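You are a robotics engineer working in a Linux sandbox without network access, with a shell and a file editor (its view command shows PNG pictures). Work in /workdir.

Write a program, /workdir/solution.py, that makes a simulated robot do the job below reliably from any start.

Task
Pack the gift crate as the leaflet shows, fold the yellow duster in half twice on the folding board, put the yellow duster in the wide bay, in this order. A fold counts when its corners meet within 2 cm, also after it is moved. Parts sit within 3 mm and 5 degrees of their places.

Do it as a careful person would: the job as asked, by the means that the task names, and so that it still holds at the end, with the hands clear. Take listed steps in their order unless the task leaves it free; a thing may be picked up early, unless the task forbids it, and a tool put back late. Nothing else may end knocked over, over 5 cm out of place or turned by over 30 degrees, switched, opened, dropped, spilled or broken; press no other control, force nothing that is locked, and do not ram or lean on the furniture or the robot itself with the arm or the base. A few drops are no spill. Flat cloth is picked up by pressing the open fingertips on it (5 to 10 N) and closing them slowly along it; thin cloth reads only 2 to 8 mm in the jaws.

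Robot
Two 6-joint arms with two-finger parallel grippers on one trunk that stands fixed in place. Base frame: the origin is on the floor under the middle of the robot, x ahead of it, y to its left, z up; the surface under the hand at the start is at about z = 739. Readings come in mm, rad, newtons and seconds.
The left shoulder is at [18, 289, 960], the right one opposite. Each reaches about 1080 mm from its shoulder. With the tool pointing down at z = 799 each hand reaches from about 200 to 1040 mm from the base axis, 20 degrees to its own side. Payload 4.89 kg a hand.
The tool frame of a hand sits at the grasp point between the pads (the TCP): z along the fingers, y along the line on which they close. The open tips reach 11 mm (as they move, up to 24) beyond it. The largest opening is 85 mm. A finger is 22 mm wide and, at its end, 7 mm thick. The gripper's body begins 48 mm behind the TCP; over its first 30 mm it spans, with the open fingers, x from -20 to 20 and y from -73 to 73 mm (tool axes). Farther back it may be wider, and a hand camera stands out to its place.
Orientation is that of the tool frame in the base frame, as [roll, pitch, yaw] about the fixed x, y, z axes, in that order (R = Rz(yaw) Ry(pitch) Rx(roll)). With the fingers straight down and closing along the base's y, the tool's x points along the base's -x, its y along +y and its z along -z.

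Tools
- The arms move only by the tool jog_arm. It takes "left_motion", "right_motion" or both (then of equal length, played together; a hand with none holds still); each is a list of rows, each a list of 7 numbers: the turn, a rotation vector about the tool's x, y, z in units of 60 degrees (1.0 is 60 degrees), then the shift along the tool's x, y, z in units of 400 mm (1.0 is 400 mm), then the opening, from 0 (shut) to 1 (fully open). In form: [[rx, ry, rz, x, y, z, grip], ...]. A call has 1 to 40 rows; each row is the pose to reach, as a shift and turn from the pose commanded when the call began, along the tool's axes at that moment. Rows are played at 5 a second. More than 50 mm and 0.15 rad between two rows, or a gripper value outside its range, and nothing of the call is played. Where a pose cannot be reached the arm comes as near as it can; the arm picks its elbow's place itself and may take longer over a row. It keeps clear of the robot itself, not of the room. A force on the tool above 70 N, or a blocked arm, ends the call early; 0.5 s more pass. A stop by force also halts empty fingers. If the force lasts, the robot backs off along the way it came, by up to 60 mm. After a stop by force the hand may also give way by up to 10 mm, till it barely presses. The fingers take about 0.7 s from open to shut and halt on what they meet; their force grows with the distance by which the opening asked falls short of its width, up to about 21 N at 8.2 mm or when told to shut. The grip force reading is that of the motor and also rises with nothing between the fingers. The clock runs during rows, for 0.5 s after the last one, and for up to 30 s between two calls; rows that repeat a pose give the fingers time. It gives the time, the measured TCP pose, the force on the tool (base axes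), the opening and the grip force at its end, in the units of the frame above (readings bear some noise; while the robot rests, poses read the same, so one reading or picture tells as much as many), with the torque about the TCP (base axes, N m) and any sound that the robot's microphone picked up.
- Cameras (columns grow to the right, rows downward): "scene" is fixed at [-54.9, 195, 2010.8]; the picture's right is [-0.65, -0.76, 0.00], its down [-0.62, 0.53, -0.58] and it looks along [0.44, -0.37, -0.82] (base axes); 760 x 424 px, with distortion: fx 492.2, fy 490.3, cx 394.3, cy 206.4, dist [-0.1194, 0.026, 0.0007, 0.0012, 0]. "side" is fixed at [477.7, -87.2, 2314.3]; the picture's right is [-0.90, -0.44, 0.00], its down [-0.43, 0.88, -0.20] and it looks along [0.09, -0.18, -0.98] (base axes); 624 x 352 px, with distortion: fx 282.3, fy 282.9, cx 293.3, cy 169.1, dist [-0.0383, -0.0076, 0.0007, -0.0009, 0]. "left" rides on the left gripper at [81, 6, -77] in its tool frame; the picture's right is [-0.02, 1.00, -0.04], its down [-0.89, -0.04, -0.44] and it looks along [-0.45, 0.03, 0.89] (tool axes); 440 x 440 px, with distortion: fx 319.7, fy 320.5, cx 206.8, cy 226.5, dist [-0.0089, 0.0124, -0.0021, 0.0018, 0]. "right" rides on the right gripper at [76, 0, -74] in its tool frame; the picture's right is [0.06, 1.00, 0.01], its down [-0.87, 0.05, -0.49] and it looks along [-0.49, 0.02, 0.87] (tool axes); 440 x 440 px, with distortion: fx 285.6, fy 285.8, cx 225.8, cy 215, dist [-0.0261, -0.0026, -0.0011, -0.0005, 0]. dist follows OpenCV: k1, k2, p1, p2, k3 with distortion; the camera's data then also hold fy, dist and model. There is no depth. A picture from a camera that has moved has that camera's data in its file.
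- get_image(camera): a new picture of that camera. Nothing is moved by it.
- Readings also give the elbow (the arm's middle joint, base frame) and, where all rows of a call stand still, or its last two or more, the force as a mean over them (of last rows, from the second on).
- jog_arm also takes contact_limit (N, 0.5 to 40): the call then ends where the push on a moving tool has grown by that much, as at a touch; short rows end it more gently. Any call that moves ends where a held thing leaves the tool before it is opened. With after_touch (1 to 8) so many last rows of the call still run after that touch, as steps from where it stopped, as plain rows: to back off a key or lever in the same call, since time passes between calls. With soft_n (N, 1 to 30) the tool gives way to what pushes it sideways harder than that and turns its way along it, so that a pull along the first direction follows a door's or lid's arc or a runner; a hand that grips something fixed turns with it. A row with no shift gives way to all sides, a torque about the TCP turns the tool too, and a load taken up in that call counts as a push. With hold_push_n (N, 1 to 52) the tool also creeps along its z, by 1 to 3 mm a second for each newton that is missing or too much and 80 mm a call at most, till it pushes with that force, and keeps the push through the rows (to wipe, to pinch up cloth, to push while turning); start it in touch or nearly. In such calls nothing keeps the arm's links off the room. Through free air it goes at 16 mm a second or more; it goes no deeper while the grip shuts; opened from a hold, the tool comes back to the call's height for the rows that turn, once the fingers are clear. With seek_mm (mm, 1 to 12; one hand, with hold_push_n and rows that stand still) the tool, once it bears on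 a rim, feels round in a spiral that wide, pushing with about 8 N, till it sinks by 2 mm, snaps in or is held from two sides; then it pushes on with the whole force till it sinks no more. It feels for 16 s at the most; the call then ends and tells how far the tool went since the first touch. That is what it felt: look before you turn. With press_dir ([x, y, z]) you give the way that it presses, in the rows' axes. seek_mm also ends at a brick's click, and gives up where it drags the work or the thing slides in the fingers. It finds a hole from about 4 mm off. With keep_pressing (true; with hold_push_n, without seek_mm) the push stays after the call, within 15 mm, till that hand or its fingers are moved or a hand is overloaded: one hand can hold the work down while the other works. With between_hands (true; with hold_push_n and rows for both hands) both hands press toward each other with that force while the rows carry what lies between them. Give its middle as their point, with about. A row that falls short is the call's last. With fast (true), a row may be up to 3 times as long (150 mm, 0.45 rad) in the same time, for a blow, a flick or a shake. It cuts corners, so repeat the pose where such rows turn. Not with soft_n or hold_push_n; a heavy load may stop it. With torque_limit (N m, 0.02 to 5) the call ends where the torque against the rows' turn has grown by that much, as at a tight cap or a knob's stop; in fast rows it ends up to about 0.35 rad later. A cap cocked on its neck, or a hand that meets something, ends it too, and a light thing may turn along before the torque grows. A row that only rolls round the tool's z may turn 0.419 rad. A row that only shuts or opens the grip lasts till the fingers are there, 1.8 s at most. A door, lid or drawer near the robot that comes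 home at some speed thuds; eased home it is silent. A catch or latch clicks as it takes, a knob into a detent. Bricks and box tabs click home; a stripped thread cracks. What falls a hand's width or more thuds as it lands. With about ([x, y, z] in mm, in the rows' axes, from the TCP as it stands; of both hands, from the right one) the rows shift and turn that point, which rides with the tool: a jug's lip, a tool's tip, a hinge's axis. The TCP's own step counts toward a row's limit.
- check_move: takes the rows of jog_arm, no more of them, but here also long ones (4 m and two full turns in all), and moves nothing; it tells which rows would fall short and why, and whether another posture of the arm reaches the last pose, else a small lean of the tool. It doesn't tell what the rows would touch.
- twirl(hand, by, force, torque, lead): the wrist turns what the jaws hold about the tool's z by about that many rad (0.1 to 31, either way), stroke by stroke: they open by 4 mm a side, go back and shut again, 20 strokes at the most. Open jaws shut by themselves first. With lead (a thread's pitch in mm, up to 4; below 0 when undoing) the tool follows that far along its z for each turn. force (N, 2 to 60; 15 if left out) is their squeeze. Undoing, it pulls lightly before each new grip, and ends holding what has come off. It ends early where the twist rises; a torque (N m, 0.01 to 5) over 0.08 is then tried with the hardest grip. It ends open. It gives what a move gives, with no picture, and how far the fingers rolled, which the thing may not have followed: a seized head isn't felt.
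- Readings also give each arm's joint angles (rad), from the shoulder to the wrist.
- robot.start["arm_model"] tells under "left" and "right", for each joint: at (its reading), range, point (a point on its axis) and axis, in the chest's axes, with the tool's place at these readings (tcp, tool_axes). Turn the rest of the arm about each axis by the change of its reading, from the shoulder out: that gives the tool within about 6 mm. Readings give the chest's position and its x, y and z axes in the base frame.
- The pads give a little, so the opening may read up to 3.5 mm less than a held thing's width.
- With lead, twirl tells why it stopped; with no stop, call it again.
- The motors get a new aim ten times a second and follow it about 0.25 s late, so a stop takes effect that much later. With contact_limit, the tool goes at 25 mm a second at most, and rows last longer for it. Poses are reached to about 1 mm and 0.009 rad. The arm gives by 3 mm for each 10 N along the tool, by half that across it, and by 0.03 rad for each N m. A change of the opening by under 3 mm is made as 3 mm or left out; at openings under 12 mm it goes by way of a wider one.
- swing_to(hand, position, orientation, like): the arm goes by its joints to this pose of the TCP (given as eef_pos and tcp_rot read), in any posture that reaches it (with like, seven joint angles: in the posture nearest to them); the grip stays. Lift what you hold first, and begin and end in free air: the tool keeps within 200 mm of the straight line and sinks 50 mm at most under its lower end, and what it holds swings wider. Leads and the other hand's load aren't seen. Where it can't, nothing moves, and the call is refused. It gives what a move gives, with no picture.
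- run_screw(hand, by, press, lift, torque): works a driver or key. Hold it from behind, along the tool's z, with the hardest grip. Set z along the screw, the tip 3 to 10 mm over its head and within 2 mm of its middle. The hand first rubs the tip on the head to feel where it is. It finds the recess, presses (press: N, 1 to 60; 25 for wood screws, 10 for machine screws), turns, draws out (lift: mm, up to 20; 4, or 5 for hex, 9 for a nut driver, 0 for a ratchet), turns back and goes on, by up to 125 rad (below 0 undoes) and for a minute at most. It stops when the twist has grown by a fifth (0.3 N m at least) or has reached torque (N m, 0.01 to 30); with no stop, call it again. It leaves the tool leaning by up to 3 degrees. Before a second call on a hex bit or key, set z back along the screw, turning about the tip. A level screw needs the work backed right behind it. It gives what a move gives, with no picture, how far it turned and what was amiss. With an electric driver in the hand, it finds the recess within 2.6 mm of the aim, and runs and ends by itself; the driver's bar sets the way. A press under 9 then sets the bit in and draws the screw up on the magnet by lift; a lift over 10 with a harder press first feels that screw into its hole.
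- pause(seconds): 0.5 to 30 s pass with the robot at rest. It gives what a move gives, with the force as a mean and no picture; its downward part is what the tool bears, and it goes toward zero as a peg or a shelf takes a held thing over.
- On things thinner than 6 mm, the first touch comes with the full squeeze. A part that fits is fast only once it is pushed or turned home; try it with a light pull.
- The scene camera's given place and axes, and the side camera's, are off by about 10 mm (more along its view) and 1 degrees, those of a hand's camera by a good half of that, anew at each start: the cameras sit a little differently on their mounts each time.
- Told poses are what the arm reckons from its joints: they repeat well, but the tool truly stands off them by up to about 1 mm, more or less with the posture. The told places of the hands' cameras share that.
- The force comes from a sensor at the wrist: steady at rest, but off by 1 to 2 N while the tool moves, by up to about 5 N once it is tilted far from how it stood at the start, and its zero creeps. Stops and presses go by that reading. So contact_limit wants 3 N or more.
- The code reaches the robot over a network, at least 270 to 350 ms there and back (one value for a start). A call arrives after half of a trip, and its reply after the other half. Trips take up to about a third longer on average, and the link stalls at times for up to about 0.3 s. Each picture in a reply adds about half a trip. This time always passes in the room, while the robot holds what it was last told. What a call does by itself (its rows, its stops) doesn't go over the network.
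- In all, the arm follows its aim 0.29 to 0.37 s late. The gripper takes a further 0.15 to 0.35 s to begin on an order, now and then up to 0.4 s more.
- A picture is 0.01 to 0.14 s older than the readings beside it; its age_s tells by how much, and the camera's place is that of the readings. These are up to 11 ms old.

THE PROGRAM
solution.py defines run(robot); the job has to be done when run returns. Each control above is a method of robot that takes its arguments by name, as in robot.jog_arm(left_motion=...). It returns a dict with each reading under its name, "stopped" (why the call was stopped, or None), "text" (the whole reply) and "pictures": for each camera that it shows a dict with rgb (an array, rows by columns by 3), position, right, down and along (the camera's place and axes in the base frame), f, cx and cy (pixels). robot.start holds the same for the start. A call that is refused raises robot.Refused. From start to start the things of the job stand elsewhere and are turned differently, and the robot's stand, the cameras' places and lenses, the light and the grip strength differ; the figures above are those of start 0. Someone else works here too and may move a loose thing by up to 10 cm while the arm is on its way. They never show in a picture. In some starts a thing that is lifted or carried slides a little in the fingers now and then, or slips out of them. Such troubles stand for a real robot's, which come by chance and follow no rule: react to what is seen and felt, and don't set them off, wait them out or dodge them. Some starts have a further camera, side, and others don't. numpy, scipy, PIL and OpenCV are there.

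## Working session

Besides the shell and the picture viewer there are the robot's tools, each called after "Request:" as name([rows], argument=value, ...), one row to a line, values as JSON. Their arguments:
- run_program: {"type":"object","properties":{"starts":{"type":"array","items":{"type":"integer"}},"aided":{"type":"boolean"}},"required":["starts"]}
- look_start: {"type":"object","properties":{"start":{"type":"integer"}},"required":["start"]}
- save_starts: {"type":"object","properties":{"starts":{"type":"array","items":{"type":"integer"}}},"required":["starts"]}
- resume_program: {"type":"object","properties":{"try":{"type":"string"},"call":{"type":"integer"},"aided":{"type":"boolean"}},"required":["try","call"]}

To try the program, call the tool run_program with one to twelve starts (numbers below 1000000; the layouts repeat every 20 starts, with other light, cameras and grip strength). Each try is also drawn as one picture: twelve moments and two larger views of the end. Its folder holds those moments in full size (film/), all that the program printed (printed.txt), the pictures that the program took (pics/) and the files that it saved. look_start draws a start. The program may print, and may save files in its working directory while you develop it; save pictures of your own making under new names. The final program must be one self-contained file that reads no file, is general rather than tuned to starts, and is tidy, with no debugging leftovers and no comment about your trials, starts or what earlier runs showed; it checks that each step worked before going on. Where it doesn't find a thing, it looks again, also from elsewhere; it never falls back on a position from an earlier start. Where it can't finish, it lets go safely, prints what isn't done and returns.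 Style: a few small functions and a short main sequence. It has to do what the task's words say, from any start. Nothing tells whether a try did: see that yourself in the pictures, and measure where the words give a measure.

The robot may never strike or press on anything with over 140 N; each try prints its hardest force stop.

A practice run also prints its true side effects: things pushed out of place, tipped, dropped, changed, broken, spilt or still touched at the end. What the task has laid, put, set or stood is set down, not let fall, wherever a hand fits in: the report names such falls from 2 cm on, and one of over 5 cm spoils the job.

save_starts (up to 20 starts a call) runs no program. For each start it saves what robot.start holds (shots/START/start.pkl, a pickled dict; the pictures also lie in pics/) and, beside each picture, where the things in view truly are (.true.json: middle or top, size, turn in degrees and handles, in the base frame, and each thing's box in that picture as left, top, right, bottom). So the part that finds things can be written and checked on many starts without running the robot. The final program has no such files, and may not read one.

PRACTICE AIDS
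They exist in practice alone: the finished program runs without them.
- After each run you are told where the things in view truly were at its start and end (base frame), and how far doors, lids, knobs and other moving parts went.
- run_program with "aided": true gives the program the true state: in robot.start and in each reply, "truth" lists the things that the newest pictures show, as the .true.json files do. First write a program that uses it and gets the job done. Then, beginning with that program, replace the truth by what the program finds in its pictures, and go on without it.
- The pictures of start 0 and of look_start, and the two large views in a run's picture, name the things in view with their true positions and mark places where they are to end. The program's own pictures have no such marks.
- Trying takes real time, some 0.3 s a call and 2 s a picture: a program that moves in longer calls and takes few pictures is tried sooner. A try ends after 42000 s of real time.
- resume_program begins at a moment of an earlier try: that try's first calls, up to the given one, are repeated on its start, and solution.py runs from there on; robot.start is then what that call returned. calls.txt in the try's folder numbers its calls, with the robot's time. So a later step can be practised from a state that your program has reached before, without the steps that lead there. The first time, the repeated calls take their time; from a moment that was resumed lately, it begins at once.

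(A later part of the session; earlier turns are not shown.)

```bash
cd /workdir && cat src/a_core.py; cat debug.py
```

```text
"""Pack the gift crate by its leaflet, fold the yellow duster twice and lay it in the wide bay.

Lengths are in mm and angles in rad, in the robot's base frame unless a name says otherwise.
"""
import copy
import itertools
from collections import namedtuple

import cv2
import numpy as np
from scipy import ndimage
from scipy.optimize import least_squares
from scipy.spatial.distance import cdist
from scipy.spatial.transform import Rotation

UP = np.array([0.0, 0.0, 1.0])
DEG = np.pi / 180
FULL_OPENING = 85.0
SLOW, BRISK = 45.0, 80.0  # mm a row


class Failed(Exception):
    """A step could not be done."""


def first(items):
    return items[0]


# ---------------------------------------------------------------- geometry

def unit(v):
    return v / np.maximum(np.linalg.norm(v, axis=-1, keepdims=True), 1e-9)


def wrap(angle, period=2 * np.pi):
    return (angle + period / 2) % period - period / 2


def heading(angle):
    return np.array([np.cos(angle), np.sin(angle), 0.0])


def bearing(v):
    return np.arctan2(v[1], v[0])


def turn(vector):
    return cv2.Rodrigues(np.asarray(vector, float))[0]


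def turn_vector(matrix):
    return Rotation.from_matrix(matrix).as_rotvec()


class Pose:
    """A frame: calling it takes points from its own axes into its parent's."""

    def __init__(self, p, R=None):
        self.p = np.array(p, float)
        self.R = np.eye(3) if R is None else R

    def __call__(self, points):
        return np.asarray(points, float) @ self.R.T + self.p

    def __matmul__(self, other):
        return Pose(self(other.p), self.R @ other.R)

    def __add__(self, shift):
        return Pose(self.p + shift, self.R)

    def local(self, points):
        return (np.asarray(points, float) - self.p) @ self.R

    def inverse(self):
        return Pose(-self.p @ self.R, self.R.T)

    @property
    def yaw(self):
        return bearing(self.R[:, 0])


def level(p, yaw=0.0):
    """An upright frame."""
    return Pose(p, turn(UP * yaw))


def tool(p, yaw=0.0, pitch=0.0):
    """Fingers down with the camera behind them as seen along yaw; pitch tips them forward."""
    return Pose(p, turn(UP * yaw) @ turn([0, -pitch, 0]) @ np.diag([-1.0, 1.0, -1.0]))


def tip_reach(opening):
    """How far the fingertips stand beyond the TCP."""
    return np.interp(opening, [0, 17, 34, 51, 68, 85], [23.8, 23.8, 22.7, 20.4, 16.4, 10.5])


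def lattice(xs, ys, zs):
    return np.array(list(itertools.product(xs, ys, zs)), float)


def sheet(xs, ys, z=0.0):
    """A level grid of points, indexed by x and then y."""
    return np.stack(np.meshgrid(xs, ys, [z], indexing="ij"), -1)[:, :, 0].astype(float)


def beads(corners):
    """Points at most 35 mm apart along a polyline."""
    return np.concatenate([np.linspace(a, b, 2 + int(np.linalg.norm(b - a) / 35)) for a, b in zip(corners, corners[1:])])


def finger_blocks(opening):
    """The corners of convex blocks that make up the two fingers, in tool axes."""
    inner, tip = opening / 2, tip_reach(opening)
    levels = [(11, inner, inner + 7, tip), (11, inner, inner + 10, tip - 20), (11, inner, inner + 14, tip - 37),
              (19, inner, inner + 30, tip - 45), (20, 0, max(inner + 30, 62), -80)]
    return [np.vstack([lattice([-x, 0, x], [side * y0, side * y1], [z]) for x, y0, y1, z in pair])
            for side in (1, -1) for pair in zip(levels, levels[1:])]


PALM = lattice([-32, 32], [-40, 40], [-80, -66])
CAMERA_AND_PLUG = np.vstack([lattice([60, 85, 112], [-25, 0, 25], [-105, -68]), lattice([-58], [-20, 20], [-72])])


def hand_points(opening):
    """Points all over the outside of the hand, in tool axes."""
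    blocks = finger_blocks(opening)
    return np.vstack(blocks + [(block[:6] + block[6:]) / 2 for block in blocks] + [PALM, CAMERA_AND_PLUG])


def beyond(a, b):
    """The signed distance from a corner, given those from its two faces."""
    return np.hypot(np.maximum(a, 0), np.maximum(b, 0)) + np.minimum(np.maximum(a, b), 0)


class Box:
    """An obstacle between two corners, given in a frame; its upright edges may be rounded."""

    def __init__(self, frame, low, high, radius=0.0):
        self.frame, self.low, self.high, self.radius = frame, np.array(low, float), np.array(high, float), radius

    def distance(self, points):
        q = self.frame.local(points)
        x, y, z = np.moveaxis(np.maximum(self.low - q, q - self.high), -1, 0)
        return beyond(beyond(x + self.radius, y + self.radius) - self.radius, z)

    def corners(self):
        return self.frame(lattice(*zip(self.low, self.high)))

    def hides(self, points, eye):
        q = self.frame.local(points)
        ray = self.frame.local(eye) - q + 1e-9
        a, b = (self.low + 0.3 - q) / ray, (self.high - 0.3 - q) / ray
        return np.maximum(np.minimum(a, b).max(-1), 0) < np.minimum(np.maximum(a, b).min(-1), 1)


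# ---------------------------------------------------------------- cameras

class Picture:
    """A picture and its camera. The owner's mount_error corrects the camera's told place."""

    def __init__(self, data, owner=None):
        self.rgb = np.ascontiguousarray(data["rgb"], np.uint8)
        u, _, vt = np.linalg.svd(np.array([data["right"], data["down"], data["along"]], float).T)
        self.told = Pose(data["position"], u @ vt)
        self.owner = owner
        self.focal = np.array([data["f"], data.get("fy", data["f"])], float)
        self.centre = np.array([data["cx"], data["cy"]], float)
        self.dist = np.array(data.get("dist", np.zeros(5)), float)
        self.tone = np.log(cv2.GaussianBlur(self.rgb.astype(np.float32), (0, 0), 0.6) + 12)
        self.clear = np.pad(np.ones(np.subtract(self.rgb.shape[:2], 6), np.float32), 3)
        for block in finger_blocks(owner.width + 4) + [PALM] + owner.load if owner else []:
            self.hide(owner.pose(block), margin=9)

    @property
    def pose(self):
        return self.told @ self.owner.mount_error if self.owner else self.told

    def pixels(self, points):
        q = self.pose.local(points)
        depth = np.maximum(q[..., 2], 1e-3)
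        x, y = np.clip(q[..., 0] / depth, -1.4, 1.4), np.clip(q[..., 1] / depth, -1.4, 1.4)
        k1, k2, p1, p2, k3 = self.dist
        r = x * x + y * y
        gain = 1 + r * (k1 + r * (k2 + r * k3))
        bent = [x * gain + 2 * p1 * x * y + p2 * (r + 2 * x * x),
                y * gain + 2 * p2 * x * y + p1 * (r + 2 * y * y)]
        return np.stack(bent, -1) * self.focal + self.centre

    def hide(self, corners, margin=3):
        """Leave out the part of the picture that a convex body covers."""
        hull = cv2.convexHull(self.pixels(corners).round().astype(np.int32))
        cv2.fillConvexPoly(self.clear, hull, 0)
        cv2.polylines(self.clear, [hull], True, 0, 2 * margin)

    def sights(self, pixels):
        """Lines of sight through pixels, in the camera's axes."""
        bent = (np.asarray(pixels, float).reshape(-1, 1, 2) - self.centre) / self.focal
        flat = cv2.undistortPoints(bent, np.eye(3), self.dist).reshape(-1, 2)
        return unit(np.column_stack([flat, np.ones(len(flat))]))

    def on_level(self, pixels, z):
        pose = self.pose
        rays = self.sights(pixels) @ pose.R.T
        return pose.p + rays * (z - pose.p[2]) / np.minimum(rays[:, 2:], -1e-3)

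    def at(self, pixels):
        """Log colours at a grid of pixels, and which of them are in clear view."""
        pixels = pixels.astype(np.float32)
        return (cv2.remap(self.tone, pixels, None, cv2.INTER_LINEAR, borderMode=cv2.BORDER_REPLICATE),
                cv2.remap(self.clear, pixels, None, cv2.INTER_NEAREST) > 0)

    def sample(self, points):
        return self.at(self.pixels(points))


# ---------------------------------------------------------------- arms

class Arm:
    UPPER, FORE, SIDESTEP, WRIST, HAND = 426.0, 392.0, 134.0, 100.0, 242.0

    def __init__(self, robot, name):
        self.robot, self.name = robot, name
        self.side = 1 if name == "left" else -1
        start = robot.start
        self.base = np.add(start["chest position"], start["arm_model"][name]["point"][0])
        self.rest = tool(self.base + [300, self.side * 60, 100])
        self.read(start)
        self.opening = min(self.width, FULL_OPENING)
        self.mount_error = Pose(np.zeros(3))
        self.grey = np.zeros(3)
        self.load = []  # convex blocks of what it holds, in tool axes
        self.picture = Picture(start["pictures"][name], self)
        self.mount = self.pose.inverse() @ self.picture.told

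    def read(self, reply):
        key = self.name + "_"
        self.pose = Pose(reply[key + "eef_pos"], Rotation.from_euler("xyz", reply[key + "tcp_rot"]).as_matrix())
        self.width = reply[key + "width"]
        self.force = np.array(reply[key + "wrist_force"], float)
        self.torque = 1000 * np.array(reply[key + "torque"], float)
        self.reply = reply

    def look(self):
        self.picture = Picture(self.robot.get_image(camera=self.name)["pictures"][self.name], self)
        return self.picture

    def posture(self, pose):
        """For a tool pose: the corners of the arm from the elbow on, its stretch and the hand's roll."""
        wrist = pose([0, 0, -self.HAND])
        out = wrist - self.base
        swing = bearing(out) + self.side * np.arcsin(min(1.0, self.SIDESTEP / np.hypot(*out[:2])))
        left = heading(swing + np.pi / 2)
        ahead = unit(np.cross(pose.R[:, 2], left))
        knuckle = wrist - self.WRIST * ahead
        end = knuckle + self.side * self.SIDESTEP * left
        stretch = np.linalg.norm(end - self.base)
        along = (stretch ** 2 + self.UPPER ** 2 - self.FORE ** 2) / (2 * stretch)
        line = (end - self.base) / stretch
        elbow = self.base + along * line + np.sqrt(max(self.UPPER ** 2 - along ** 2, 0)) * np.cross(line, left)
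        roll = np.arctan2(-ahead @ pose.R[:, 1], -ahead @ pose.R[:, 0])
        corners = [elbow, end, end + self.side * 15 * left, knuckle, knuckle - 15 * ahead, wrist,
                   pose([0, 0, -self.HAND - 15]), pose([0, 0, -115])]
        return np.array(corners), stretch, roll

    def reaches(self, pose, slack=0):
        _, stretch, roll = self.posture(pose)
        return 160 < stretch < 800 + 8 * slack and abs(roll) < 2.92 + 0.08 * slack

    def spheres(self, pose):
        """Centres of spheres of 45 mm radius that cover the arm from the elbow to the gripper's body."""
        return beads(self.posture(pose)[0])

    def shoulder(self, pose):
        """Points along the middle of the shoulder and the upper arm, which stands out to the inner side."""
        elbow, end, outside = self.posture(pose)[0][:3]
        inward = 138 * unit(end - outside)
        return beads([self.base - 160 * UP, self.base, self.base + inward, elbow + inward])

    def coordinates(self, pose):
        """Place, lean and yaw, with the yaw counted the way the wrist can roll."""
        axis = np.cross(-UP, pose.R[:, 2])
        lean = unit(axis) * np.arctan2(np.linalg.norm(axis), -pose.R[2, 2])
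        yaw = bearing(-(turn(-lean) @ pose.R)[:, 0])
        near = bearing(pose.p - self.base) + self.posture(pose)[2]
        return np.r_[pose.p, lean[:2], near + wrap(yaw - near)]

    def steps(self, start, goal, step):
        """How many rows the way takes, at so many mm a row."""
        way = self.coordinates(goal) - self.coordinates(start)
        swing = 0.115 if step <= SLOW else 0.3
        return max(1, int(np.ceil(max(np.linalg.norm(way[:3]) / step, np.linalg.norm(way[3:]) / swing))))

    def line(self, start, goal, count):
        way = np.linspace(self.coordinates(start), self.coordinates(goal), count + 1)[1:]
        return [Pose(c[:3], turn([c[3], c[4], 0]) @ tool(c[:3], c[5]).R) for c in way]

    def rows(self, poses, openings):
        steps = [self.pose.inverse() @ pose for pose in poses]
        return [[*map(float, turn_vector(s.R) / (60 * DEG)), *map(float, s.p / 400), float(w / FULL_OPENING)]
                for s, w in zip(steps, openings)]

    def can_follow(self, poses):
        """Whether the arm keeps clear of the rest of the robot on this way."""
        rows = self.rows(poses, [self.opening] * len(poses))
        return "fall short" not in self.robot.check_move(**{self.name + "_motion": rows[-40:]})["text"]

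    def play(self, poses, opening=None, **options):
        return play({self: poses}, opening, **options)

    def move(self, *goals, **options):
        return move({self: goals}, **options)

    def viewpoint(self, target, distance, yaw, slant):
        """The tool pose that shows the target clear of the fingers, seen at a slant from the vertical."""
        sight = self.mount.R @ unit(np.array([0, -0.18, 1]))
        pose = tool(target, yaw, slant - np.arctan2(-sight[0], sight[2]))
        return pose + -pose.R @ (self.mount.p + distance * sight)


def play(paths, opening=None, **options):
    """Run one arm or both through their poses. Returns why they stopped early, or None."""
    total, done = len(next(iter(paths.values()))), 0
    openings = {arm: np.broadcast_to(arm.opening if opening is None else opening, total) for arm in paths}
    while done < total:
        end = done + 1
        while end < min(total, done + 40) and all(np.trace(arm.pose.R.T @ paths[arm][end].R) > -0.6 for arm in paths):
            end += 1
        rows = {arm.name + "_motion": arm.rows(paths[arm][done:end], openings[arm][done:end]) for arm in paths}
        reply = next(iter(paths)).robot.jog_arm(**rows, **options)
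        for arm, poses in paths.items():
            arm.read(reply)
            arm.opening = openings[arm][end - 1]
        if reply["stopped"]:
            return reply["stopped"]
        if any(np.linalg.norm(arm.pose.p - poses[end - 1].p) > 12 for arm, poses in paths.items()):
            return "the arm fell short"
        done = end
    return None


def move(goals, opening=None, step=SLOW, **options):
    """Move one arm or both, in step, along straight lines through their goals."""
    paths = {arm: [arm.pose] for arm in goals}
    for stage in zip(*goals.values()):
        count = max(arm.steps(paths[arm][-1], goal, step) for arm, goal in zip(goals, stage))
        for arm, goal in zip(goals, stage):
            paths[arm] += arm.line(paths[arm][-1], goal, count)
    if step > SLOW:
        options["fast"] = True
    return play({arm: poses[1:] for arm, poses in paths.items()}, opening, **options)

# ---- development hooks
import json as _json, sys as _sys
np.set_printoptions(precision=2,suppress=True,linewidth=200)
LOG={'looks':[],'notes':[]}; STATE={}
def note(*a):
    b=STATE.get('bench'); t=max(x.reply['t'] for x in b.arms) if b else 0
    open('notes.txt','a').write(f'{t:.0f} '+' '.join(str(x) for x in a).replace('array','').replace('np.float64','')+'\n')
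def _look(self):
    r=self.robot.get_image(camera=self.name); f=_sys._getframe(1); names=[]
    while f and len(names)<6: names.append(f.f_code.co_name); f=f.f_back
    b=STATE.get('bench')
    LOG['looks'].append({'arm':self.name,'width':self.width,'by':names,'tag':STATE.get('tag'),'truth':r.get('truth'),'t':self.reply['t'],
        'err':[self.mount_error.p.tolist(),self.mount_error.R.tolist()],'grey':list(map(float,self.grey)),'mount':[self.mount.p.tolist(),self.mount.R.tolist()],
        'table':[*b.table.p,b.table.yaw] if b and b.table else None})
    _json.dump(LOG,open('log.json','w'))
    self.picture=Picture(r['pictures'][self.name],self); return self.picture
Arm.look=_look
_init=Bench.__init__
def _i(self,robot): _init(self,robot); STATE['bench']=self
Bench.__init__=_i
_play=play
def play(paths,opening=None,**o):
    s=_play(paths,opening,**o)
    for a,p in paths.items():
        e=a.pose.p-p[-1].p
        if (s and 'changed by' not in s) or (not s and np.linalg.norm(e)>7 and 'hold_push_n' not in o): note('!!',a.name,s,e,_sys._getframe(2).f_code.co_name,_sys._getframe(3).f_code.co_name)
    t=next(iter(paths)).reply['text']
    for l in t.split('\n'):
        if 'sound' in l or 'heard' in l or 'out of reach' in l: note('>>',l.replace('out of reach, approached as far as the arm can','OOR')[:200])
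    return s
def true(name):
    for l in LOG['looks'][::-1]:
        T=[t for t in l['truth'] or [] if name in t['name']]
        if T: return T
def quick(robot):
    import pickle
    d=robot.get_image(camera='left')['pictures']['left']; q=pickle.load(open('/workdir/cal/quick.pkl','rb'))[round(d['f'],1),round(d['cx'],1)]
    class Rb:
        start=pickle.load(open(f'/workdir/shots/{q["s"]}/start.pkl','rb'))
        def __getattr__(s,n): return getattr(robot,n)
    b=Bench(Rb()); r=robot.pause(seconds=.5); b.table=level(q['table'][:3],q['table'][3]); STATE['s']=q['s']; STATE['T']=q['T']
    for a in b.arms: a.read(r); a.opening=min(a.width,85); a.mount_error=Pose(*q['err'][a.name]); a.grey=q['grey'][a.name]
    c=[t for t in q['T'] if 'crate' in t['name']][0]; s=c['size'][0]/176; F=level([*c['centre'][:2],b.table.p[2]],(c['yaw']+90)*DEG)
    class C:
        bulk=lambda _:Box(F,[-158*s,-95*s,0],[158*s,95*s,50*s]); bay=lambda _:F@Pose([-56*s,0,5.5*s])
    b.crate=C(); return b
def keep(b):
    import pickle
    p=b.left.picture
    pickle.dump({'key':(round(p.focal[0],1),round(p.centre[0],1)),'start':{k:(v if k!='pictures' else {n:v[n] for n in('left','right')}) for k,v in b.robot.start.items()},'table':[*b.table.p,b.table.yaw],
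      'arms':{a.name:(a.mount_error.p,a.mount_error.R,a.grey) for a in b.arms},'crate':(b.crate.pose.p,b.crate.pose.R,b.crate.scale)},open('state.pkl','wb'))
def again(robot):
    import pickle,glob
    d=robot.get_image(camera='left')['pictures']['left']
    q=next(q for q in (pickle.load(open(f,'rb')) for f in sorted(glob.glob('/workdir/runs/*/state.pkl'))[::-1]) if q['key']==(round(d['f'],1),round(d['cx'],1)))
    class Rb:
        start=q['start']
        def __getattr__(s,n): return getattr(robot,n)
    b=Bench(Rb()); r=robot.pause(seconds=.5); b.table=level(q['table'][:3],q['table'][3])
    for a in b.arms: a.read(r); a.opening=min(a.width,85)*(a.width>6); a.mount_error=Pose(*q['arms'][a.name][:2]); a.grey=q['arms'][a.name][2]
    b.crate=Crate(); b.crate.pose=Pose(*q['crate'][:2]); b.crate.scale=q['crate'][2]
    for p in b.parts: p.scale=b.crate.scale; p.pose=seat_of(b,p); b.packed.append(p)
    return b
def corners():
    b=STATE['bench']; T=[t for t in max((a.reply for a in b.arms),key=lambda r:r['t']).get('truth') or [] if 'duster' in t['name']] or true('duster')
    return b.table.local(T[0]['own_corners'])
def snap(*arms):
    for a in arms: a.look()
    note('snap',corners().round().astype(int).tolist(),[a.width for a in arms])
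def watch():
    b=STATE['bench']
    for a in STATE.get('eye',()): a.look()
def eye(b,target=(-60,-100,30),dist=480,yaw=55,slant=60):
    R=b.right; p=R.viewpoint(b.table(target),dist,b.table.yaw+yaw*DEG,slant*DEG); p=b.aloft(p,110)
    R.move(*b.route(R,R.pose,p,130),opening=85,step=BRISK+.01); STATE['eye']=1
def gaps():
    c=corners(); return [int(np.linalg.norm(c[i]-c[j])) for i,j in((0,1),(2,3),(1,2),(3,0),(0,2),(1,3))],c.round().astype(int).tolist()
def legs(t,arms):
    b=STATE['bench']; c=corners(); out=[]
    for a in arms:
        p=b.table.local(a.pose([0,0,24])); d=np.linalg.norm(c-p,axis=1); i=sorted(np.argsort(d)[:4//len(arms)]); out+=[a.name[0],{int(k):int(round(d[k])) for k in i},a.width,'F',int(a.force[2])]
    note(t,*out,*([c.round().astype(int).tolist()] if 'hang' in t else []))
_see=see_duster
def see_duster(b,*a):
    c=_see(b,*a); note('  see',true('duster')[0]['lies_open'],c.size.round(),round(c.bulge,3),round(c.yaw),c.sides.round().astype(int)); return c
def _truth():
    b=STATE['bench']; r=max((a.reply for a in b.arms),key=lambda r:r['t']); l=LOG['looks'][-1]
    return (l['truth'] if l['t']>=r['t'] else r.get('truth')) or []
def _near(part,p):
    T=[t for t in _truth() if {'long divider':'long pale','short divider':'short dark'}.get(part.name,part.name) in t['name']]
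    return min(T,key=lambda t:np.linalg.norm(t['centre']-p)) if T else None
def _off(part,F):
    h=(part.RIM if isinstance(part,Crate) else part.height)*part.scale/2; t=_near(part,F([0,0,h]))
    if not t: return 'unseen'
    return '(%.1f %.1f %.1f y%.0f t%d)'%(*(F.local(t['centre'])-[0,0,h]),wrap(t['yaw']-F.yaw/DEG,90)*(not isinstance(part,Round)),t['tilt'])
def err(part): return _off(part,part.pose)
def inhand(part,arm,grip): return _off(part,arm.pose@grip.inverse())
def seat_err(part):
    b=STATE['bench']; t=_near(b.crate,b.crate.pose.p)
    return _off(part,seat_of(b,part)+np.r_[t['centre'][:2]-b.crate.pose.p[:2],0]) if t else 'no crate'
def guarded(f):
    def run(robot):
        try: f(robot)
        except Exception:
            import traceback; note("CRASH",[(f.name,f.lineno) for f in traceback.extract_tb(_sys.exc_info()[2])][1:],repr(_sys.exc_info()[1]))
    return run
def _cf(self,poses):
    rows=self.rows(poses,[self.opening]*len(poses)); t=self.robot.check_move(**{self.name+"_motion":rows[-40:]})["text"]; STATE['cm']=t[:260].replace('\n',' '); return "fall short" not in t
Arm.can_follow=_cf
```

```bash
cd /workdir && cut -c1-260 runs/079_start162/notes.txt | grep -v '  load' | sed -n '/PACKED/,$p' | head -60
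```

```text
669 PACKED
673   see 0.34 [205. 170.] 1.37 -8 [190 125 215  63]
682   see 0.34 [205. 169.] 1.352 -8 [190 123 217  64]
702   see 0.66 [272. 228.] 1.146 3 [213 215 262 152]
721   see 0.78 [272. 241.] 1.085 17 [216 202 266 234]
746   see 0.75 [266. 267.] 1.166 22 [262 242 163 201]
763   see 0.87 [275. 265.] 1.107 24 [268 247 199 241]
787 !! left stopped in row 2 (left hand): the held thing left the tool; the commanded pose is now the measured one [ 0.8  0.4 -1.1] insist slide
792   see 0.85 [262. 261.] 1.122 15 [246 255 213 224]
792 ROUND [198, 244, 230, 223, 345, 284] [[133, -92, 6], [-62, -130, 6], [-169, 74, 13], [71, 123, 6]]
800 !! left None [-0.17  0.4   7.1 ] press slide
811 !! left stopped in row 6 (left hand): the held thing left the tool; the commanded pose is now the measured one [-28.58  -7.24   0.3 ] insist slide
820   see 0.93 [274. 265.] 1.068 3 [263 248 260 232]
820 ROUND [260, 260, 249, 229, 353, 354] [[97, -93, 6], [-162, -120, 5], [-178, 130, 11], [83, 136, 6]]
844   see 0.85 [268. 266.] 1.141 18 [254 214 214 252]
862   see 0.95 [272. 272.] 1.074 22 [259 251 240 259]
870 !! left None [1.04 0.21 7.4 ] press slide
886 !! left stopped in row 2 (left hand): the held thing left the tool; the commanded pose is now the measured one [ 0.6  0.7 -3.6] insist slide
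891   see 0.92 [275. 264.] 1.086 13 [253 253 233 254]
891 ROUND [254, 252, 253, 232, 358, 343] [[-120, -166, 6], [-175, 83, 1], [72, 137, 12], [107, -113, 6]]
900 !! left None [0.66 0.56 7.5 ] press slide
903 !! left stopped in row 4 (left hand): the held thing left the tool; the commanded pose is now the measured one [29.49  3.71 -0.2 ] insist slide
919   see 0.95 [284. 260.] 1.083 -3 [254 251 255 250]
919 ROUND [254, 246, 254, 257, 364, 352] [[-178, -106, 1], [-154, 148, 6], [100, 129, 13], [79, -117, 6]]
928 !! left None [ 0.01 -0.04  7.4 ] press slide
942 !! left stopped in row 2 (left hand): the held thing left the tool; the commanded pose is now the measured one [ 1.6  0.5 -2.2] insist slide
947   see 0.95 [283. 261.] 1.072 -4 [256 251 257 251]
947 FLAT True -205.5 -20
961 !! left stopped in row 2 (left hand): the held thing left the tool; the commanded pose is now the measured one [-1.9 -0.5 -2.7] insist slide
966   see 0.94 [276. 260.] 1.078 0 [255 254 249 247]
966 over [17. 10.] [257, 244, 254, 253, 360, 353] [[-218, -150, -14], [-214, 107, 0], [41, 100, 12], [34, -144, 6]]
976 hold right -117 30 15 40 50
986 took 2.0 [257, 243, 253, 256, 357, 355] [[-223, -150, 20], [-216, 107, -2], [37, 97, 12], [33, -147, 6]]
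989 refused left 74 45 0 56 left hand would fall short: row 15, 16, 17, 18, 19, 20, 21, 22, 23, 24, 25 (row 15: the arm would meet the robot's body; short by 6.0 mm and 0.017 rad; another posture of the arm reaches the last pose)
989 refused left 74 45 0 56 left hand would fall short: row 17, 18, 19, 20, 21, 22, 23, 24, 25 (row 17: the arm would meet the robot's body; short by 12.0 mm and 0.052 rad; another posture of the arm reaches the last pose)
989 refused left 74 45 0 48 left hand would fall short: row 15, 16, 17, 18, 19, 20, 21, 22, 23, 24, 25 (row 15: the arm would meet the robot's body; short by 6.0 mm and 0.017 rad; another posture of the arm reaches the last pose)
989 refused left 74 45 0 48 left hand would fall short: row 17, 18, 19, 20, 21, 22, 23, 24, 25 (row 17: the arm would meet the robot's body; short by 12.0 mm and 0.052 rad; another posture of the arm reaches the last pose)
989 refused left 74 55 15 56 left hand would fall short: row 17, 18, 19, 20, 21, 22, 23, 24, 25 (row 17: the arm would meet the robot's body; short by 5.0 mm and 0.0 rad; another posture of the arm reaches the last pose)
989 refused left 74 55 15 56 left hand would fall short: row 17, 18, 19, 20, 21, 22, 23, 24, 25 (row 17: the arm would meet the robot's body; short by 5.0 mm and 0.0 rad; another posture of the arm reaches the last pose)
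989 refused left 74 55 15 48 left hand would fall short: row 17, 18, 19, 20, 21, 22, 23, 24, 25 (row 17: the arm would meet the robot's body; short by 5.0 mm and 0.0 rad; another posture of the arm reaches the last pose)
989 refused left 74 55 15 48 left hand would fall short: row 17, 18, 19, 20, 21, 22, 23, 24, 25 (row 17: the arm would meet the robot's body; short by 5.0 mm and 0.0 rad; another posture of the arm reaches the last pose)
989 refused left 74 45 0 40 left hand would fall short: row 15, 16, 17, 18, 19, 20, 21, 22, 23, 24, 25 (row 15: the arm would meet the robot's body; short by 6.0 mm and 0.017 rad; another posture of the arm reaches the last pose)
989 refused left 74 45 0 40 left hand would fall short: row 17, 18, 19, 20, 21, 22, 23, 24, 25 (row 17: the arm would meet the robot's body; short by 12.0 mm and 0.052 rad; another posture of the arm reaches the last pose)
989 refused left 74 55 15 40 left hand would fall short: row 17, 18, 19, 20 (row 17: the arm would meet the robot's body; short by 5.0 mm and 0.0 rad; another posture of the arm reaches the last pose)
989 refused left 74 55 15 40 left hand would fall short: row 17, 18, 19, 20 (row 17: the arm would meet the robot's body; short by 5.0 mm and 0.0 rad; another posture of the arm reaches the last pose)
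989 refused left 74 55 0 56 left hand would fall short: row 17, 18, 19, 20, 21, 22, 23, 24, 25 (row 17: the arm would meet the robot's body; short by 14.0 mm and 0.0 rad; another posture of the arm reaches the last pose)
989 refused left 74 55 0 56 left hand would fall short: row 16, 17, 18, 19, 20, 21, 22, 23, 24, 25 (row 16: the arm would meet the robot's body; short by 4.0 mm and 0.017 rad; another posture of the arm reaches the last pose)
989 refused left 74 55 0 48 left hand would fall short: row 17, 18, 19, 20, 21, 22, 23, 24, 25 (row 17: the arm would meet the robot's body; short by 14.0 mm and 0.0 rad; another posture of the arm reaches the last pose)
989 refused left 74 55 0 48 left hand would fall short: row 16, 17, 18, 19, 20, 21, 22, 23, 24, 25 (row 16: the arm would meet the robot's body; short by 4.0 mm and 0.017 rad; another posture of the arm reaches the last pose)
989 refused left 74 55 0 40 left hand would fall short: row 17, 18, 19, 20, 21, 22, 23, 24, 25 (row 17: the arm would meet the robot's body; short by 14.0 mm and 0.0 rad; another posture of the arm reaches the last pose)
989 refused left 74 55 0 40 left hand would fall short: row 16, 17, 18, 19, 20, 21, 22, 23, 24, 25 (row 16: the arm would meet the robot's body; short by 4.0 mm and 0.017 rad; another posture of the arm reaches the last pose)
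989 PUT BACK
1013   see 0.94 [229. 263.] 1.056 2 [219 260 206 246]
1035 !! left stopped in row 2 (left hand): the held thing left the tool; the commanded pose is now the measured one [ 1.2  0.3 -3.3] insist slide
1041   see 0.95 [282. 260.] 1.08 -2 [256 249 260 249]
1044   see 0.95 [281. 260.] 1.082 -2 [256 249 259 249]
1068   see 0.76 [262. 260.] 1.106 30 [255 257 181 210]
1086   see 0.96 [269. 274.] 1.073 20 [262 257 243 255]
1094 !! left None [ 0.34 -0.16  7.1 ] press slide
1109 !! left stopped in row 2 (left hand): the held thing left the tool; the commanded pose is now the measured one [ 0.6  0.3 -2.2] insist slide
```

```bash
cd /workdir && sed -n '/PACKED/,$p' runs/079_start162/notes.txt | grep -E 'FLAT|hold|refused|PUT BACK|over|took|CRASH' | awk '{ if ($2=="refused") {k=$1" "$2" "$3" "$4; if (k!=p) print k, $5,$6,$7,$8,$9,$10; p=k} else print substr($0,1,90)}'; echo; for r in runs/0[67]*_start{2,22,42,62,82,102,122,142,162,3,23,43,63,83,103,123,143,163}; do [ -f $r/notes.txt ] && echo $r $(grep -E 'FLAT|hold|refused' $r/notes.txt | awk '{ if ($2=="refused") {k=$1" "$2" "$3" "$4; if (k!=p) printf "REF(%s %s) ", $3,$4; p=k} else if ($2=="hold") printf "%s(%s %s/%s/%s s%s) ", $3,$4,$5,$6,$7,$8; else printf "FLAT %s ", $5}'); done 2>/dev/null
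```

```text
947 FLAT True -205.5 -20
966 over [17. 10.] [257, 244, 254, 253, 360, 353] [[-218, -150, -14], [-214, 107, 0], [41,
976 hold right -117 30 15 40 50
986 took 2.0 [257, 243, 253, 256, 357, 355] [[-223, -150, 20], [-216, 107, -2], [37, 97, 1
989 refused left 74 45 0 56 left hand would
989 PUT BACK
1114 FLAT True -205.5 -20
1134 over [13. 17.] [256, 252, 250, 262, 360, 361] [[-220, 109, -8], [36, 107, 6], [38, -1
1145 hold right -120 15 0 40 43
1156 took 1.6 [257, 251, 250, 259, 361, 358] [[-220, 109, -8], [36, 107, 6], [38, -143, 13
1159 refused left 75 45 0 56 left hand would
1159 PUT BACK
1313 FLAT True -205.5 -20
1333 over [16. 13.] [253, 258, 257, 260, 368, 359] [[44, 126, 6], [37, -128, 6], [-220, -1
1339 refused right -105 30 15 40 right hand would
1344 hold right -105 15 0 40 66
1355 took 1.6 [252, 257, 247, 259, 359, 360] [[43, 125, 6], [37, -128, 6], [-210, -130, 17
1357 refused left 94 45 0 56 left hand would
1357 PUT BACK
1514 FLAT True -205.5 -20
1534 over [22.  9.] [253, 256, 256, 256, 366, 356] [[33, -176, 1], [-219, -157, -14], [-20
1545 hold right -128 15 0 40 47
1556 took 1.6 [260, 256, 254, 256, 366, 359] [[34, -176, 1], [-225, -155, 13], [-209, 99, 
1559 refused left 66 55 15 56 left hand would
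1559 PUT BACK
1687 FLAT True -205.5 -20
1709 over [20. 14.] [259, 252, 259, 255, 367, 359] [[-219, -142, -13], [-216, 117, -4], [4
1714 refused right -110 30 15 40 right hand would
1720 hold right -110 15 0 40 65
1730 took 1.6 [260, 252, 260, 261, 370, 360] [[-225, -142, 16], [-217, 118, -4], [43, 114,
1732 refused left 86 45 0 56 left hand would
1732 PUT BACK
1785 CRASH [('run', 2257), ('fold_duster', 2134), ('first_fold', 2048)] Failed("the duster

runs/061_start2 FLAT 10 left(114 45/48/ s)
runs/062_start2
runs/066_start2 FLAT -20 right(-102 30/15/40 s50)
runs/067_start2 FLAT -20 right(-106 30/15/40 s41) REF(left 92)
runs/068_start2 FLAT -20 right(-109 45/30/40 s32) REF(left 88) left(88 55/15/48 s-2) REF(left 68)
runs/069_start2 FLAT -20 right(-102 45/30/40 s61) right(-97 45/30/40 s61) right(-124 30/15/40 s37) right(-67 45/30/40 s83) right(-142 15/0/40 s34)
runs/070_start2 FLAT -20 right(-108 45/30/40 s33) REF(left 86) left(86 55/15/48 s-2) left(94 45/0/48 s-22) REF(right -72)
runs/071_start2 FLAT -20 right(-114 45/30/40 s48) REF(left 81) left(81 55/15/56 s-1) left(92 45/0/56 s-27) REF(right -68)
runs/074_start2
runs/072_start62 FLAT -20 right(-124 15/0/40 s43) REF(left 78) left(78 55/15/56 s-1) left(91 45/0/56 s-27) REF(right -67) right(-67 25/0/30 s50)
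runs/073_start82 FLAT -20 REF(right -119) right(-119 30/30/40 s79) REF(left 79) left(79 55/15/56 s-1) REF(left 88) left(88 45/0/48 s-9) REF(right -69) right(-69 15/0/36 s61) REF(right -69) right(-69 15/0/36 s60) right(-70 15/0/40 s70)
runs/076_start122 FLAT -20 right(-114 15/0/40 s59) REF(left 87) FLAT -20 right(-115 15/0/40 s54) REF(left 73) FLAT -20 right(-91 45/30/40 s70) left(101 45/0/56 s-27) REF(left 89) left(89 45/0/48 s-10) REF(left 89) left(89 55/15/56 s-1) right(-69 15/0/40 s67) right(-82 15/0/40 s55)
runs/077_start142 FLAT -20 right(-120 15/0/40 s50) REF(left 69) FLAT -20 right(-117 15/0/40 s46) REF(left 80) left(80 55/15/56 s-1) left(87 45/0/56 s-27) REF(left 88) left(88 45/0/48 s-10) REF(right -70) right(-70 15/0/36 s52)
runs/079_start162 FLAT -20 right(-117 30/15/40 s50) REF(left 74) FLAT -20 right(-120 15/0/40 s43) REF(left 75) FLAT -20 REF(right -105) right(-105 15/0/40 s66) REF(left 94) FLAT -20 right(-128 15/0/40 s47) REF(left 66) FLAT -20 REF(right -110) right(-110 15/0/40 s65) REF(left 86)
runs/061_start3 FLAT 50 left(146 45/48/ s)
runs/074_start3
runs/075_start3
runs/066_start63 FLAT 40 right(-62 30/15/40 s2)
runs/067_start63 FLAT 40 right(-69 30/30/40 s0) REF(left 128)
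runs/068_start63 FLAT 40 right(-63 30/15/40 s1) left(133 45/0/48 s-22) right(-50 30/15/40 s0) right(-69 25/15/40 s-10)
runs/069_start63 FLAT 40 right(-60 30/15/40 s1) REF(left 138) left(138 55/15/48 s-2) right(-41 30/15/40 s15) right(-76 30/30/40 s-8) right(-22 45/30/40 s17) right(-95 30/30/40 s-8)
runs/070_start63 FLAT 40 right(-56 15/0/40 s4) left(138 45/0/48 s-22) right(-47 30/15/40 s1) right(-68 25/15/40 s-10)
runs/071_start63 FLAT 40 right(-62 30/15/40 s9) left(136 45/0/56 s-27) REF(left 80) REF(left 107) left(107 55/0/56 s19) right(-65 25/15/40 s3)
runs/072_start83 FLAT 50 right(-52 30/15/40 s10) left(141 45/0/56 s-27) right(-51 30/15/40 s10) right(-74 25/15/40 s3)
runs/073_start103 FLAT 40 right(-65 30/15/40 s10) REF(left 129) left(129 55/15/56 s-1) right(-53 30/15/40 s9) right(-72 25/15/40 s3)
runs/076_start123 FLAT 40 right(-55 15/0/40 s12) left(137 45/0/56 s-27) right(-60 30/15/40 s10) right(-66 25/15/40 s8)
runs/077_start143 FLAT 50 right(-47 30/15/40 s14) left(143 45/0/56 s-27) REF(left 83) REF(left 88)
runs/079_start143 FLAT 50 right(-49 30/15/40 s14) left(144 45/0/56 s-27) REF(left 78) REF(left 79) right(-50 30/15/40 s18) right(-72 25/15/40 s-2)
```

```bash
cd /workdir && cat src/e_bench.py
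```

```text
# ---------------------------------------------------------------- getting about

CRATE_AREA, RACK_AREA = [30, -285, 25], [104, -509, 35]  # where to look, in table axes
GOODS_AREA, LEAFLET_AREA = [-90, -530, 35], [300, -440, 95]


class Bench:
    """The two arms, and what is known about the table and the things on it."""

    def __init__(self, robot):
        self.robot = robot
        self.arms = self.left, self.right = Arm(robot, "left"), Arm(robot, "right")
        self.table = self.front = self.crate = self.duster = None
        self.parts, self.packed, self.rack = kit(), [], Rack()

    def other(self, arm):
        return self.right if arm is self.left else self.left

    def others(self, part):
        return [thing for thing in (self.crate, *self.parts) if thing is not part and thing.pose]

    def ahead(self, arm, point):
        """The direction from the arm's shoulder to a point, in degrees from the table's x."""
        return (bearing(point - arm.base) - self.table.yaw) / DEG

    def furniture(self):
        """The shelf beside the table, the wall behind it and the room that the leaflet may take."""
        return [Box(self.table, [65, -1500, -700], [600, -688, 1200]),
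                Box(self.table, [490, -1500, -700], [900, 1500, 1200]),
                Box(self.table @ Pose([215, -285, 0], turn([0, 0.62, 0])), [0, -260, 0], [200, 260, 345])]

    def room(self, arm, pose, leeway=15):
        """How far the arm stays from the furniture; the hand has some leeway."""
        spheres, hand = arm.spheres(pose), pose(hand_points(60))
        return min(min(box.distance(spheres).min() - 45, box.distance(hand).min() + leeway) for box in self.furniture())

    def arm_height(self, arm, pose):
        """How high the arm stays over the table, from the elbow to the wrist."""
        return arm.posture(pose)[0][:-1, 2].min() - 55 - self.table.p[2]

    def aloft(self, pose, height):
        """The pose, raised if need be till all of the hand is this high over the table."""
        return pose + UP * max(0, self.table.p[2] + height - pose(hand_points(0))[:, 2].min())

    def route(self, arm, start, goal, height):
        """Stops on a way over the things on the table that keeps off the furniture, or None."""
        up, over = (within_reach(arm, self.aloft(pose, height)) for pose in (start, goal))
        front = self.table([-130, -330, height + 70])
        round_shoulder = [tool(arm.base + [200, 440, 100], 70 * DEG)] * int(min(start.p[0], goal.p[0]) < arm.base[0])
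        for detour in ([], [Pose(front, up.R)], [Pose(front, over.R)], [Pose(front, up.R), Pose(front, over.R)]):
            stops = [start, up, *round_shoulder, *detour, over, goal]
            poses = [pose for a, b in zip(stops, stops[1:]) for pose in arm.line(a, b, arm.steps(a, b, BRISK))]
            least = min(20, self.room(arm, start) - 2)
            if all(arm.reaches(pose, slack=1) and self.room(arm, pose) > least for pose in poses):
                return poses
        return None

    def travel(self, arm, goal, opening=None, height=115, step=BRISK):
        """Go to a pose in free air; the other arm makes way. Returns why the arm stopped early, or None."""
        poses = self.route(arm, arm.pose, goal, height)
        if poses is None:
            raise Failed(f"the {arm.name} arm has no free way")
        if self.crowded(arm, poses):
            self.park(self.other(arm))
        return arm.move(*poses, opening=opening, step=step + 0.01 * (step > SLOW))

    def crowded(self, arm, poses):
        other = self.other(arm)
        theirs = np.vstack([other.spheres(other.pose), other.pose.p])
        ours = np.vstack([np.vstack([arm.spheres(pose), pose.p]) for pose in poses])
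        return np.linalg.norm(ours[:, None] - theirs, axis=-1).min() < 200 and not self.parked(other)

    def parked(self, arm):
        return np.linalg.norm(arm.pose.p - arm.rest.p) < 20

    def park(self, arm):
        if not self.parked(arm):
            arm.move(*(self.route(arm, arm.pose, arm.rest, 130) or [self.aloft(arm.pose, 130)]), step=BRISK + 0.01)

    def view(self, arm, target, distance, yaw, slant, height=105):
        """A picture of a place given in table axes, from near the direction asked for, or None."""
        for more in (0, 8, 16, 24):
            pose = arm.viewpoint(self.table(target), distance, self.table.yaw + yaw * DEG, (slant + more) * DEG)
            pose = self.aloft(pose, height)
            if arm.reaches(pose) and self.room(arm, pose) > 35 and self.route(arm, arm.pose, pose, height):
                self.travel(arm, pose, None, height)
                return arm.look()
        return None

    def views(self, arm, target, directions):
        pictures = [self.view(arm, target, *direction) for direction in directions]
        return [picture for picture in pictures if picture]


def find_table(bench):
    """Place the table roughly by its folding board; look further round if it isn't under the left hand."""
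    arm, rough_z = bench.left, 740
    pictures = [arm.picture]
    places = [[550, 300, rough_z], [550, 500, rough_z], [650, 150, rough_z], [450, 350, rough_z]]
    for place in places:
        table, clearness = spot_board(pictures, rough_z)
        poses = [arm.viewpoint(table.p if clearness > 0.3 else place, 420, 0, slant * DEG) for slant in (0, 10, 20, 30)]
        pose = next(filter(arm.reaches, poses), poses[-1])
        if bench.crowded(arm, [pose]):
            bench.right.move(bench.right.pose + [350 - bench.right.pose.p[0], 0, 0])
        arm.move(pose, step=BRISK)
        pictures.append(arm.look())
        table, clearness = spot_board(pictures[-1:], rough_z)
        if clearness > 0.55:
            bench.table = table
            return pictures
    raise Failed("the folding board is not to be seen")


def circle_crate(bench, arm):
    """Pictures of the crate's part of the table from all round."""
    ahead = bench.ahead(arm, bench.table(CRATE_AREA))
    return bench.views(arm, CRATE_AREA, [(330, ahead - 100, 10), (300, ahead - 60, 38), (400, ahead - 20, 5),
                                         (330, ahead + 20, 40), (280, ahead + 60, 30), (330, ahead + 100, 10),
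                                         (380, 0, 0)])
```

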